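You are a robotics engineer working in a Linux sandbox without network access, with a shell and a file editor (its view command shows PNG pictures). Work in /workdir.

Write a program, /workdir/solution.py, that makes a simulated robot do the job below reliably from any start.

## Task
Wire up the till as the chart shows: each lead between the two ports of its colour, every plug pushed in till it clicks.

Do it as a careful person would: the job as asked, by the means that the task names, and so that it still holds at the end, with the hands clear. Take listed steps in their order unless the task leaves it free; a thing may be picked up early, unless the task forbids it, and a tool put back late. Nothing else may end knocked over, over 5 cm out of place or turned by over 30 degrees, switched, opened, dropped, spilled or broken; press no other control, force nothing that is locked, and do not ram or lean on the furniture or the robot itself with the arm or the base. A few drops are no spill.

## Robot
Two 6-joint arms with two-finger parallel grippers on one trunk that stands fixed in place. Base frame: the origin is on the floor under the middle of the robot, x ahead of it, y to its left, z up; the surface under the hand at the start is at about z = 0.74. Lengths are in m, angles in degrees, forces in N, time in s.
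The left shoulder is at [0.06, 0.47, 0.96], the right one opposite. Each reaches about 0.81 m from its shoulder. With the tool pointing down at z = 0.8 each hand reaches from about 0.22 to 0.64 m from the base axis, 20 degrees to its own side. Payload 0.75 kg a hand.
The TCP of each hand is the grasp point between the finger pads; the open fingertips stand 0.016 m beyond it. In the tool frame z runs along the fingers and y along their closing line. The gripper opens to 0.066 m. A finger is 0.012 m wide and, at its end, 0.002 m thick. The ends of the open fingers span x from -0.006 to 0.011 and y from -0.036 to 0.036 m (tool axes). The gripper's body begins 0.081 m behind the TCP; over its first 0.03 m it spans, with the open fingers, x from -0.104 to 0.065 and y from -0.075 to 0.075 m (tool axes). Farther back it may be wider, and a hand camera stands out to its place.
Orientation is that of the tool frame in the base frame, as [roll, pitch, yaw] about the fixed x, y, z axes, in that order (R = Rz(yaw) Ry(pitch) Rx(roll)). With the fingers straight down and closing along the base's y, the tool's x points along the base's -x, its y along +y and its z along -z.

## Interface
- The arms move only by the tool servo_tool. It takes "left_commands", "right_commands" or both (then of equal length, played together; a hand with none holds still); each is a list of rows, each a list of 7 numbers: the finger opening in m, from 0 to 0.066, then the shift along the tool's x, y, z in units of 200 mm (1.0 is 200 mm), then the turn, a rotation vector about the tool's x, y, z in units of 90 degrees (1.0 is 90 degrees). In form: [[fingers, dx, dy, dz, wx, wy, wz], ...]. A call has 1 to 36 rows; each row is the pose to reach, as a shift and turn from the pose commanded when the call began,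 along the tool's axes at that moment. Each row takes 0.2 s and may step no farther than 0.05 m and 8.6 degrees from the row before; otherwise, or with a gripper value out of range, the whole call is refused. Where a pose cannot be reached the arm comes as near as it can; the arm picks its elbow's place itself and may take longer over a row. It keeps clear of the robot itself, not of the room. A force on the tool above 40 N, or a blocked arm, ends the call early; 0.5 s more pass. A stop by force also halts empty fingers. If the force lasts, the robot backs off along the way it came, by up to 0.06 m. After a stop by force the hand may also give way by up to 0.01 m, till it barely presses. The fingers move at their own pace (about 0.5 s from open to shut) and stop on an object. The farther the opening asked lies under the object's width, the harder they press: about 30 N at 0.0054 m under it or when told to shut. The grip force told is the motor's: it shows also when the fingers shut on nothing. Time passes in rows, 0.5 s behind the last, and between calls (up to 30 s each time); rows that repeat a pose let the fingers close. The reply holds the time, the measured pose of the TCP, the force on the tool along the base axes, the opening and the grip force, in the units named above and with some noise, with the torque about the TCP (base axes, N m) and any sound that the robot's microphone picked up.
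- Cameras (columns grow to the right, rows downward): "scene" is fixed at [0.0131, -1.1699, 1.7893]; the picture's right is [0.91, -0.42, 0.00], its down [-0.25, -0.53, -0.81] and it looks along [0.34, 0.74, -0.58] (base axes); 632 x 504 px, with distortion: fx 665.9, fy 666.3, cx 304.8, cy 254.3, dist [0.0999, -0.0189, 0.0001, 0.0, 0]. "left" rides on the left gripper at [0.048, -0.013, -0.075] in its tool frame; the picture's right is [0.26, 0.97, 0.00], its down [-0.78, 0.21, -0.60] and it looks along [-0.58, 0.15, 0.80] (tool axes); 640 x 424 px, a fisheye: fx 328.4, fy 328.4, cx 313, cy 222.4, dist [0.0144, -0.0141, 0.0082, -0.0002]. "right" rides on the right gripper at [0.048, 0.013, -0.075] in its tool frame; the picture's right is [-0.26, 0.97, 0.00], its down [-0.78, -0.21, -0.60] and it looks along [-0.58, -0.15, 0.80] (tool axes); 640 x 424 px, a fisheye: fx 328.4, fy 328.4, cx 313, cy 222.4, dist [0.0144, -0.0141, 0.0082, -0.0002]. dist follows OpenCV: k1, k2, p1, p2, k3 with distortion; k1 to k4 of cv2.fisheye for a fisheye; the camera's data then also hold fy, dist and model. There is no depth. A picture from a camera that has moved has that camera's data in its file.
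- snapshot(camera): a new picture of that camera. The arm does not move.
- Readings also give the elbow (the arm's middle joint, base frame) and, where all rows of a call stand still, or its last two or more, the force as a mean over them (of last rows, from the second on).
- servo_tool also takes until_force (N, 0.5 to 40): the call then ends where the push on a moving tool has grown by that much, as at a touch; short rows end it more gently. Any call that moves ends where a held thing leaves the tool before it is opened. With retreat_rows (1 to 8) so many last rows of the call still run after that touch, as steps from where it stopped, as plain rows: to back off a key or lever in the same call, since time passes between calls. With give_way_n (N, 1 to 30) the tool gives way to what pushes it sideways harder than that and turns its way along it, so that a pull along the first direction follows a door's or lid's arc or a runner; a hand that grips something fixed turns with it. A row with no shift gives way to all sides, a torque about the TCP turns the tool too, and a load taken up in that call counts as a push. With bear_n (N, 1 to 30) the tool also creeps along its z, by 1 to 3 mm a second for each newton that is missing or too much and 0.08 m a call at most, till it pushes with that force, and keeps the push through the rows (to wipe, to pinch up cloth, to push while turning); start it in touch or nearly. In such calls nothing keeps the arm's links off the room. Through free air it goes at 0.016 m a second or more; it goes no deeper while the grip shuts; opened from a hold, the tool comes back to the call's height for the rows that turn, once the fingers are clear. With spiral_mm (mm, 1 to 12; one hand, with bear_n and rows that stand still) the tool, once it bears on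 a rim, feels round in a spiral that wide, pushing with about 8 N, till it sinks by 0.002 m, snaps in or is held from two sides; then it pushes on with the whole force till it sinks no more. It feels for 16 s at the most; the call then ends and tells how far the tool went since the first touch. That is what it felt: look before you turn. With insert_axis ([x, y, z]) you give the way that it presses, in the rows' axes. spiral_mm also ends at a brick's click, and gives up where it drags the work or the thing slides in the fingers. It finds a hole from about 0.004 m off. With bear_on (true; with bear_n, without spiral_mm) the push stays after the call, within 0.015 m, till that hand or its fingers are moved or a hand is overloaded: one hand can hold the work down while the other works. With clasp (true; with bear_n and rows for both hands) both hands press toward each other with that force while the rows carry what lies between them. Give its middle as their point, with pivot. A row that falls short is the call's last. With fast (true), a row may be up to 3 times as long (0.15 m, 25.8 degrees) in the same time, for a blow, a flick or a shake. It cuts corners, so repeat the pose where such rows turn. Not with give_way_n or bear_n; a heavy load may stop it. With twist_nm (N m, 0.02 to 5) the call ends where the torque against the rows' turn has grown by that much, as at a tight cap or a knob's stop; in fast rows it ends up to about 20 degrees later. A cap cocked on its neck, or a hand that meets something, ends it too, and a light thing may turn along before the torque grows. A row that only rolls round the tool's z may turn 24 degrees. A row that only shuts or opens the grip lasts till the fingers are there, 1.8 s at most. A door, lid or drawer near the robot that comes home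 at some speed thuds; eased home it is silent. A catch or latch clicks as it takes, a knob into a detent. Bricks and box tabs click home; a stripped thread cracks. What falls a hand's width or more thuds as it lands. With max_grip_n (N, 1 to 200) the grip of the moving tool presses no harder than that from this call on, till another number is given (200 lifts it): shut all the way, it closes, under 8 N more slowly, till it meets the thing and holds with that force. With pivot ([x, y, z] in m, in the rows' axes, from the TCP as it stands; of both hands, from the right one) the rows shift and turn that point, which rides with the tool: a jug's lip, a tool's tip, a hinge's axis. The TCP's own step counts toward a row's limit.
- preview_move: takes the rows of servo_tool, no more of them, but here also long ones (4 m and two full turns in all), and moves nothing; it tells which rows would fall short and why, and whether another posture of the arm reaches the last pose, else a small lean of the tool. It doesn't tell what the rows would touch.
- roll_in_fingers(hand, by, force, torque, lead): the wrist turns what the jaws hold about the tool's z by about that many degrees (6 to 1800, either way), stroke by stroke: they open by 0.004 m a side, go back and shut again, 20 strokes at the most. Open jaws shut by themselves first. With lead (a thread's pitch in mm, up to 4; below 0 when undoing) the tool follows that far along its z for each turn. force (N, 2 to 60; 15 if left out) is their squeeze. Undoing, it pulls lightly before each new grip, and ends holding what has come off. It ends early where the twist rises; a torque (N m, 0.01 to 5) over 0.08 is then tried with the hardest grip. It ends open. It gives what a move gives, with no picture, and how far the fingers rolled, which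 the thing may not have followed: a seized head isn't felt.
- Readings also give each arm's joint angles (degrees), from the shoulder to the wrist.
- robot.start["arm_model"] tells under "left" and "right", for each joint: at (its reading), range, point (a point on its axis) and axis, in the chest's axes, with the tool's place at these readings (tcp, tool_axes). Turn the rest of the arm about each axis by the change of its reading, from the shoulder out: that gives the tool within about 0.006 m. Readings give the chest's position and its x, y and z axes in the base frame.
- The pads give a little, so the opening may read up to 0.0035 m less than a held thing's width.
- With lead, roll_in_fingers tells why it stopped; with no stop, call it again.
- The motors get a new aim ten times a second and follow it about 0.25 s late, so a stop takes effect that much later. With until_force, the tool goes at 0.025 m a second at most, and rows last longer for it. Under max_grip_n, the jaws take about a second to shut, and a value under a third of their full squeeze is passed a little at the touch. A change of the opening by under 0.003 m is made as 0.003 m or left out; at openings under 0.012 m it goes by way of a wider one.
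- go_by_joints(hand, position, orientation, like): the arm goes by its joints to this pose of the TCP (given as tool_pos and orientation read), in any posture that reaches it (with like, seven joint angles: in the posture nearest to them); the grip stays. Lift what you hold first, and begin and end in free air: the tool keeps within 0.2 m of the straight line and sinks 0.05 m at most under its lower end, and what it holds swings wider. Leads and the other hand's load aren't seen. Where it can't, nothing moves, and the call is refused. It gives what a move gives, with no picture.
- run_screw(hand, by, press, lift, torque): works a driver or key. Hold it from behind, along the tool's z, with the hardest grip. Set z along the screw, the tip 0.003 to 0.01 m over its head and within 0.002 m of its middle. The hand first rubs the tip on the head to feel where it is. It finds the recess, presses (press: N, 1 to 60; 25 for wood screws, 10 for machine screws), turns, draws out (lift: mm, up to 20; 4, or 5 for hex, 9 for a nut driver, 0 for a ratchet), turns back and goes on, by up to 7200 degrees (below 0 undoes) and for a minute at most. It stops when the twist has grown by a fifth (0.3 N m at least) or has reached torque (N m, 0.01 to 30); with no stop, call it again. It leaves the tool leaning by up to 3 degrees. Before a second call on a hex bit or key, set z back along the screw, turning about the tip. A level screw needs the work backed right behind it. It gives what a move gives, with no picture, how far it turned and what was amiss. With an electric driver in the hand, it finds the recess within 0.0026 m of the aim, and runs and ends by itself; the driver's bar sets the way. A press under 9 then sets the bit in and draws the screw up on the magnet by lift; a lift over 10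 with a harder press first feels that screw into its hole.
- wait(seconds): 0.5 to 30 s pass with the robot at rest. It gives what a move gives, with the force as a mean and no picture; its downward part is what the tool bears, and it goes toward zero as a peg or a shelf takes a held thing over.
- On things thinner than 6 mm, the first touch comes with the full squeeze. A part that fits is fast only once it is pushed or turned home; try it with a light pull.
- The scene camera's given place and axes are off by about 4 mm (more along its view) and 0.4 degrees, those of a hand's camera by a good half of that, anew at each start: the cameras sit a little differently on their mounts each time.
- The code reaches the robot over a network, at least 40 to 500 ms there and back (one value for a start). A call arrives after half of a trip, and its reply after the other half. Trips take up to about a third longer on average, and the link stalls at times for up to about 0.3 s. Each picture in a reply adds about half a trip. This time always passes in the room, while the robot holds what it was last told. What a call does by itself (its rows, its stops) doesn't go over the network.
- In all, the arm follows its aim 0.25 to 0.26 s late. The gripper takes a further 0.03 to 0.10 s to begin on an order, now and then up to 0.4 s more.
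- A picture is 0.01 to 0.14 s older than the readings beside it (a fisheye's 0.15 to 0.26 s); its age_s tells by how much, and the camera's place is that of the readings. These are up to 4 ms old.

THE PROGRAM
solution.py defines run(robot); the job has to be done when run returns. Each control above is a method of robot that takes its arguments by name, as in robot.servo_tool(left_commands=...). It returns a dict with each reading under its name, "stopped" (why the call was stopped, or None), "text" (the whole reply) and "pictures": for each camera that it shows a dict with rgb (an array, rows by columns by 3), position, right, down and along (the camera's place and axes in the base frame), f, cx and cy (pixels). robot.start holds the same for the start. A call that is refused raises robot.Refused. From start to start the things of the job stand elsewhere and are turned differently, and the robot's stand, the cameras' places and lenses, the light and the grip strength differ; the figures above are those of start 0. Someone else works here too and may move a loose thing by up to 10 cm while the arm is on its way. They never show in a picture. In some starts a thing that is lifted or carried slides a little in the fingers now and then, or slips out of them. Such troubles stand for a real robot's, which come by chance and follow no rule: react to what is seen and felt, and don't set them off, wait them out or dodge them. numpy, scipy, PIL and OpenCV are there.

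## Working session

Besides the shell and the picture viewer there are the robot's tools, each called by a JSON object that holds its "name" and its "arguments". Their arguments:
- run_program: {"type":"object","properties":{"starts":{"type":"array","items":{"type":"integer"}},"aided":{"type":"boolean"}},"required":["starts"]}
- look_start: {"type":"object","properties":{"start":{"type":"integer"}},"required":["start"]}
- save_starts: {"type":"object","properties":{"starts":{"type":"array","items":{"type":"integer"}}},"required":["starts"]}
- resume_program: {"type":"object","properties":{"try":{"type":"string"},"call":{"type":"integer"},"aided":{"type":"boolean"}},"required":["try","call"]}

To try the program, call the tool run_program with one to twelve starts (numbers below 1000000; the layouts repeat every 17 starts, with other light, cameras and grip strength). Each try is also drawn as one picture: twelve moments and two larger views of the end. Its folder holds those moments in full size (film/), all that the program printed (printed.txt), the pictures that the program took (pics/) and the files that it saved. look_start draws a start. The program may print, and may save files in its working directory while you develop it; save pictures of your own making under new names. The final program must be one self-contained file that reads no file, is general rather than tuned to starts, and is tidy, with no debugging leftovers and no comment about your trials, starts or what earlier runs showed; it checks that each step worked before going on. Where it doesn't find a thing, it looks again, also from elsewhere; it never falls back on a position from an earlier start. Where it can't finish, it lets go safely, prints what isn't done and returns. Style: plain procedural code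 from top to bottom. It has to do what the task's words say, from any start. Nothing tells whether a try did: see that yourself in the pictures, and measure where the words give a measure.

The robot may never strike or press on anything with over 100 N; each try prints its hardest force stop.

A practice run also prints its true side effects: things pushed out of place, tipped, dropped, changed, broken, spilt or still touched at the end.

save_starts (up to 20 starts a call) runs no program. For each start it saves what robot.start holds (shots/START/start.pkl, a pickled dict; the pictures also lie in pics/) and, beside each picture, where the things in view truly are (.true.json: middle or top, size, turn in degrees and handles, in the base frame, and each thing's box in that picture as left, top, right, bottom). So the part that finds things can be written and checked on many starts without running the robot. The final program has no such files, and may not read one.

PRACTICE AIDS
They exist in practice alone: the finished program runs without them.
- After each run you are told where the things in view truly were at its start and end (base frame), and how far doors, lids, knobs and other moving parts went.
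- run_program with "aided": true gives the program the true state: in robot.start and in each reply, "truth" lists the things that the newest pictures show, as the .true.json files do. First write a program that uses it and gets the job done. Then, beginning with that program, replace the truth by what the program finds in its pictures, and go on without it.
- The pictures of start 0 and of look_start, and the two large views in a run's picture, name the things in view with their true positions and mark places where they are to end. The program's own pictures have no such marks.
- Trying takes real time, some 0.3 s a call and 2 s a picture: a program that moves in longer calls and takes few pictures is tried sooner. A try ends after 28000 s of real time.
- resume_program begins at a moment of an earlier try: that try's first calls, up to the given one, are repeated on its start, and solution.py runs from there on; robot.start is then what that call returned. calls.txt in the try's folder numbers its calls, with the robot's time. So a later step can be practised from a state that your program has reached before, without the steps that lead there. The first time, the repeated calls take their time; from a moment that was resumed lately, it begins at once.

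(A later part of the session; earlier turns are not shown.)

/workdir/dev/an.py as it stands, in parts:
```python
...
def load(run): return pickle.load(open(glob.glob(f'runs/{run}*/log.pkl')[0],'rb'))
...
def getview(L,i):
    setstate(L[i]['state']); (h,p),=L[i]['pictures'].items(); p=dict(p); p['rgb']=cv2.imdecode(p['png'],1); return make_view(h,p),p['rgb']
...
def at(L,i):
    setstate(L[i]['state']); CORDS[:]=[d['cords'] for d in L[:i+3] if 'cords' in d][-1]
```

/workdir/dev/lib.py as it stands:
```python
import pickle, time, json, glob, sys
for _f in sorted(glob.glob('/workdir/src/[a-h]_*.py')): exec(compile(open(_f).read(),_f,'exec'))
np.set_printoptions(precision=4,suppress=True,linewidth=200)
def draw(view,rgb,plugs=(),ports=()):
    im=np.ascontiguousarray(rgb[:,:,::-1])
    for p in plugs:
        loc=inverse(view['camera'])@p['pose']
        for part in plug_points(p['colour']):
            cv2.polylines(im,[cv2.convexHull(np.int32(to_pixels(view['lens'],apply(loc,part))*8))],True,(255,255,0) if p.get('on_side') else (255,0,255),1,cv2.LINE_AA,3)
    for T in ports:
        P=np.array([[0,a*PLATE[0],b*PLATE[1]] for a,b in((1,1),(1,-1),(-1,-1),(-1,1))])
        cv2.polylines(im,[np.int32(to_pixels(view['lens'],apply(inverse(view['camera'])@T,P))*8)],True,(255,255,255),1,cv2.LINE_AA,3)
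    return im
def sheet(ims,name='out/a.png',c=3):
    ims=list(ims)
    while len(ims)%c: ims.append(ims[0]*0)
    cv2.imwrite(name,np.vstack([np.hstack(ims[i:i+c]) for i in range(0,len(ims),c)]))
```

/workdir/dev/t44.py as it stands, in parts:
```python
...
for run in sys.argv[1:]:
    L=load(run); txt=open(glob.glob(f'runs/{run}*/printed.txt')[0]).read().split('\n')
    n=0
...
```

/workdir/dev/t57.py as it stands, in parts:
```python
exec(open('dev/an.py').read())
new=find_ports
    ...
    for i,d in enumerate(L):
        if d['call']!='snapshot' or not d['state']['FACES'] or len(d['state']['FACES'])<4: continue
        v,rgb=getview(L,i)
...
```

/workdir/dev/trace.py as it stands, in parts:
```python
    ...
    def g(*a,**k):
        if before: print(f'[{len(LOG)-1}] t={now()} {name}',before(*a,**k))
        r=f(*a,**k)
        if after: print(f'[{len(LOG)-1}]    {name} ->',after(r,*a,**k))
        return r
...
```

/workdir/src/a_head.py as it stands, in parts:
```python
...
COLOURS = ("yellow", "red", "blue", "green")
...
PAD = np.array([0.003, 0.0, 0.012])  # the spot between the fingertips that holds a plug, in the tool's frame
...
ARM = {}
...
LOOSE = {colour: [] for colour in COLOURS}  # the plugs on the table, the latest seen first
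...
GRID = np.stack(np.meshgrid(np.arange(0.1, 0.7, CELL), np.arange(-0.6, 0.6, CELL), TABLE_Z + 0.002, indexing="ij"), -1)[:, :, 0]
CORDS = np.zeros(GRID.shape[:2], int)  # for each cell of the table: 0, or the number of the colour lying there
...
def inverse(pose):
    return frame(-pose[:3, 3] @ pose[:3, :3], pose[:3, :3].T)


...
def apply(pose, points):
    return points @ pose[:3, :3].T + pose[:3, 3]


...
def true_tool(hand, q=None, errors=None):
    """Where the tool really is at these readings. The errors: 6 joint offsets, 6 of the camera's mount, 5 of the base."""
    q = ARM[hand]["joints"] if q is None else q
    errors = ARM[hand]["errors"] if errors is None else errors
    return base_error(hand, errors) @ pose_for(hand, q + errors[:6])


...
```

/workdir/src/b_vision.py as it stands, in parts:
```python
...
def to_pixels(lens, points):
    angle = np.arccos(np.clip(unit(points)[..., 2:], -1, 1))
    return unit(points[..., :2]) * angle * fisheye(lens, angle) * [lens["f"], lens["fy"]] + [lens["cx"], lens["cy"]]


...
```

View /workdir/out/a.png

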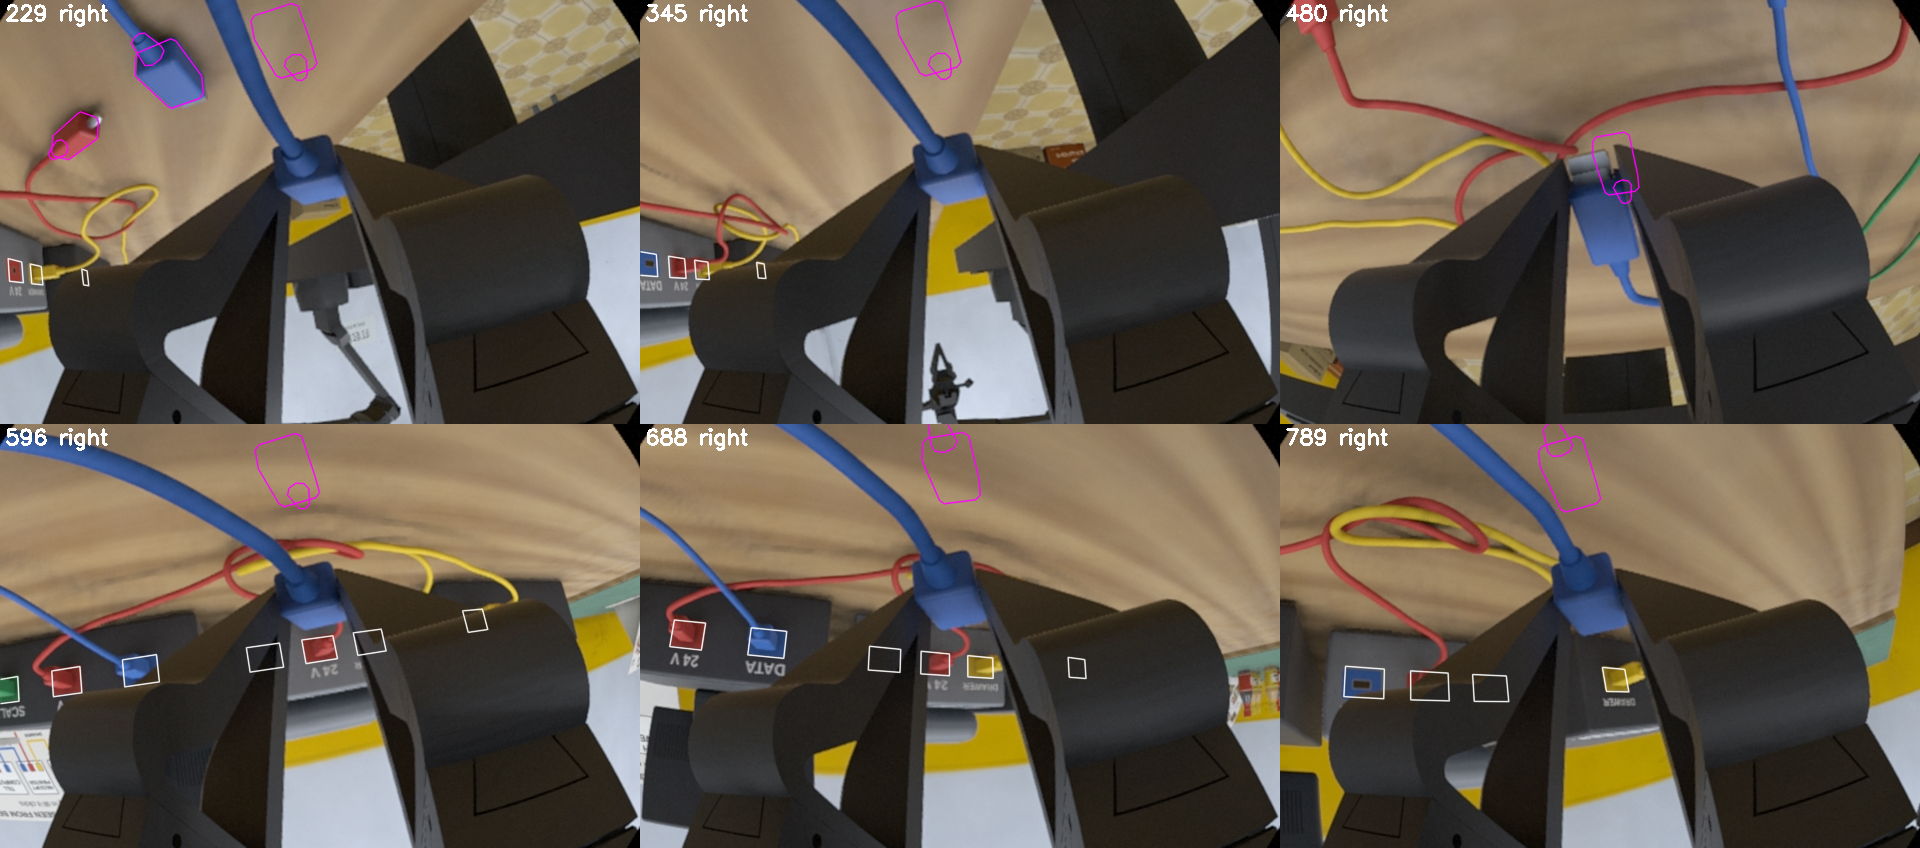

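```bash
cd /workdir; cat > dev/t58.py <<'EOF'
exec(open('dev/an.py').read())
def ridge(mask):
    thick = ndimage.distance_transform_edt(mask)
    return (thick > 5.5) & (thick > ndimage.maximum_filter(thick, 3) - 0.6) & (ndimage.maximum_filter(thick, 25) < 11)
def score(low,high):
    hand = high["hand"]
    tips = to_pixels(high["lens"], apply(inverse(high["camera"]) @ true_tool(hand, high["joints"]), PAD))
    near = cv2.circle(np.zeros(high["wood"].shape, np.uint8), np.int32(tips).tolist(), 75, 1, -1) > 0
    return {c:int((near & ndimage.binary_dilation(ridge(low["mask"][c]), iterations=12) & ridge(m)).sum()) for c,m in high["mask"].items() if c != ARM[hand]["load"]["colour"]}
ims=[]
import re
for run in sys.argv[1:]:
    L=load(run); txt=open(glob.glob(f'runs/{run}*/printed.txt')[0]).read()
    for m in re.finditer(r'\[(\d+)\]\s+caught_cord -> (\w+)',txt):
        i=int(m.group(1)); j=max(k for k in range(i) if L[k]['call']=='snapshot')
        low,_=getview(L,j); high,rgb=getview(L,i); s=score(low,high)
        if m.group(2)=='True' or max(s.values()):
            print(run,i,m.group(2),{c:v for c,v in s.items() if v},ARM[high['hand']]['load']['colour'],ARM[high['hand']]['width'])
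            im=np.ascontiguousarray(np.uint8(255*(rgb[40:280,190:430,::-1]/255.)**0.75)); cv2.putText(im,f'{run[9:]} {i} s{max(s.values())}',(3,15),0,0.5,(255,255,255),2); ims.append(im)
sheet(ims,c=8)
EOF
python dev/t58.py 045_start2 045_start7 045_start9 045_start10 045_start11 045_start12 045_start13 045_start14 045_start16
```

```text
045_start2 251 True {} yellow 0.016
045_start10 252 True {} blue 0.0158
045_start10 460 True {'blue': 131} green 0.0199
045_start10 512 True {'blue': 103} green 0.0205
045_start10 527 True {'blue': 124} green 0.0198
045_start10 542 True {'blue': 100} green 0.0207
045_start10 578 True {'blue': 169} green 0.0201
045_start10 593 True {'blue': 171} green 0.0199
045_start10 608 True {'blue': 192} green 0.0198
045_start10 621 True {'blue': 47} green 0.0029
045_start10 634 True {'blue': 5} green 0.0029
045_start10 649 True {'blue': 44} green 0.0027
045_start13 229 True {} blue 0.016
045_start13 345 True {} blue 0.016
045_start13 361 True {} blue 0.016
045_start13 376 True {} blue 0.016
045_start13 391 True {} blue 0.0162
045_start13 480 True {} blue 0.016
045_start13 498 True {} blue 0.016
045_start13 535 True {} blue 0.016
045_start13 596 True {} blue 0.016
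045_start13 611 True {} blue 0.016
045_start13 626 True {} blue 0.016
045_start13 641 True {} blue 0.016
045_start13 688 True {} blue 0.016
045_start13 704 True {} blue 0.016
045_start13 789 True {} blue 0.016
045_start13 804 True {} blue 0.016
045_start13 829 True {} blue 0.0162
045_start16 276 True {} green 0.02
045_start16 291 True {} green 0.02
045_start16 579 True {'red': 58} blue 0.0161
```

View /workdir/out/a.png

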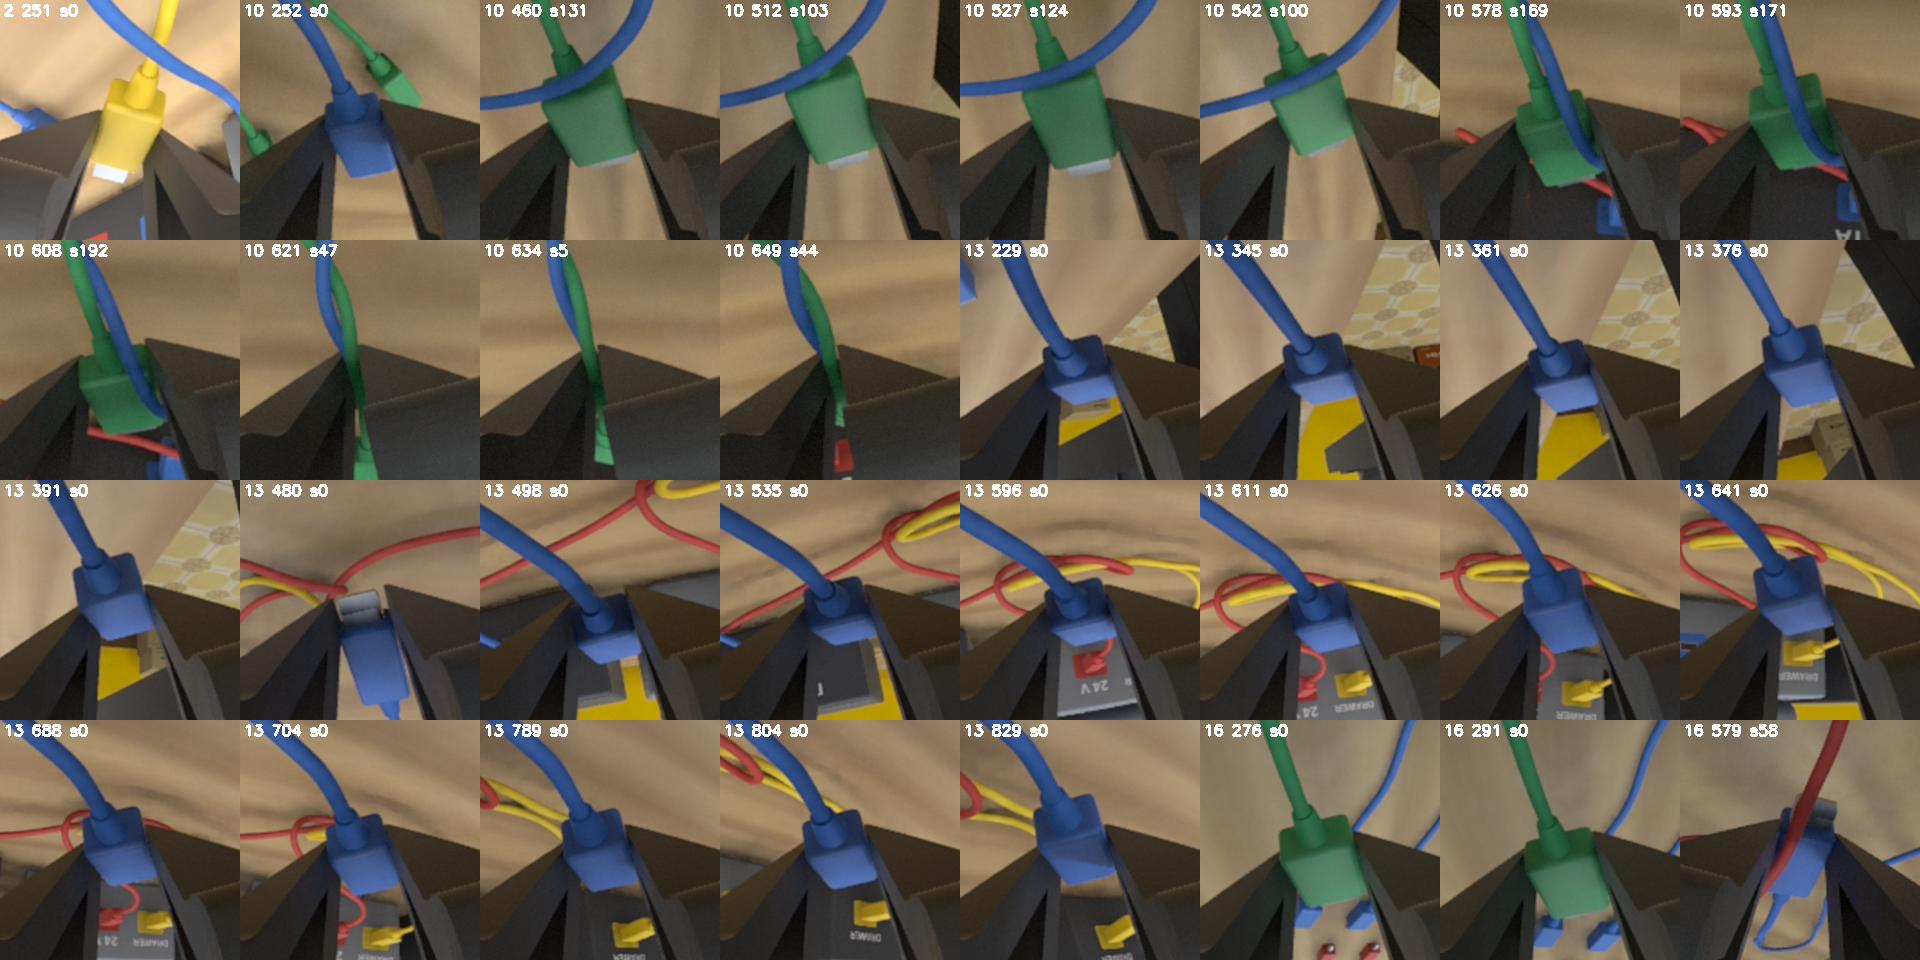

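```bash
cd /workdir; sed -i 's/thick > 5.5/thick > 4.9/' dev/t58.py; python dev/t58.py 045_start2 045_start7 045_start9 045_start10 045_start11 045_start12 045_start13 045_start14 045_start16 | grep -v "{}"
cat > dev/t59.py <<'EOF'
exec(open('dev/an.py').read())
from scipy.sparse.csgraph import dijkstra
for run in sys.argv[1:]:
    L=load(run); i=next(i for i,d in enumerate(L) if len(d.get('state',{}).get('FACES',{}))==4 and d['call']=='snapshot'); at(L,i)
    out=[]
    for c in COLOURS:
        cells=GRID[::2,::2][CORDS[::2,::2]==COLOURS.index(c)+1]
        if len(LOOSE[c])<2: continue
        P=np.vstack([[apply(p['pose'],np.array([-0.025,0,0])) for p in LOOSE[c]],cells])[:,:2]
        d=cdist(P,P); g=dijkstra(d*(1+(d/0.02)**2),indices=0)
        out.append((c,round(g[1],2),len(cells)))
    print(run,out)
EOF
python dev/t59.py 045_start2 045_start7 045_start9 045_start11 045_start12 045_start13 045_start14
```

```text
045_start9 339 False {'blue': 12} red 0.0067
045_start10 252 True {'green': 1} blue 0.0158
045_start10 460 True {'blue': 131} green 0.0199
045_start10 512 True {'blue': 103} green 0.0205
045_start10 527 True {'blue': 124} green 0.0198
045_start10 542 True {'blue': 100} green 0.0207
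045_start10 578 True {'blue': 174} green 0.0201
045_start10 593 True {'blue': 175} green 0.0199
045_start10 608 True {'blue': 192} green 0.0198
045_start10 621 True {'blue': 53} green 0.0029
045_start10 634 True {'blue': 19} green 0.0029
045_start10 649 True {'blue': 51} green 0.0027
045_start11 351 False {'red': 55} blue 0.0158
045_start13 480 True {'red': 5} blue 0.016
045_start13 611 True {'red': 2} blue 0.016
045_start16 579 True {'red': 83} blue 0.0161
045_start16 660 False {'red': 22} blue 0.0159
045_start2 [('yellow', np.float64(0.31), 136), ('red', np.float64(0.35), 262), ('blue', np.float64(0.21), 293), ('green', np.float64(0.49), 148)]
045_start7 [('yellow', np.float64(0.31), 205), ('red', np.float64(0.31), 241), ('blue', np.float64(0.33), 159), ('green', np.float64(0.31), 115)]
045_start9 [('yellow', np.float64(0.24), 132), ('red', np.float64(0.29), 200), ('blue', np.float64(0.22), 90), ('green', np.float64(0.28), 177)]
045_start11 [('yellow', np.float64(0.27), 68), ('red', np.float64(0.29), 171), ('blue', np.float64(0.16), 171), ('green', np.float64(0.27), 127)]
045_start12 [('yellow', np.float64(0.31), 149), ('red', np.float64(0.32), 271), ('blue', np.float64(0.32), 128), ('green', np.float64(0.3), 117)]
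045_start13 [('yellow', np.float64(0.31), 207), ('red', np.float64(0.37), 178), ('blue', np.float64(0.37), 108), ('green', np.float64(0.12), 141)]
045_start14 [('yellow', np.float64(0.27), 292), ('red', np.float64(0.27), 137), ('blue', np.float64(0.32), 122), ('green', np.float64(0.32), 116)]
```

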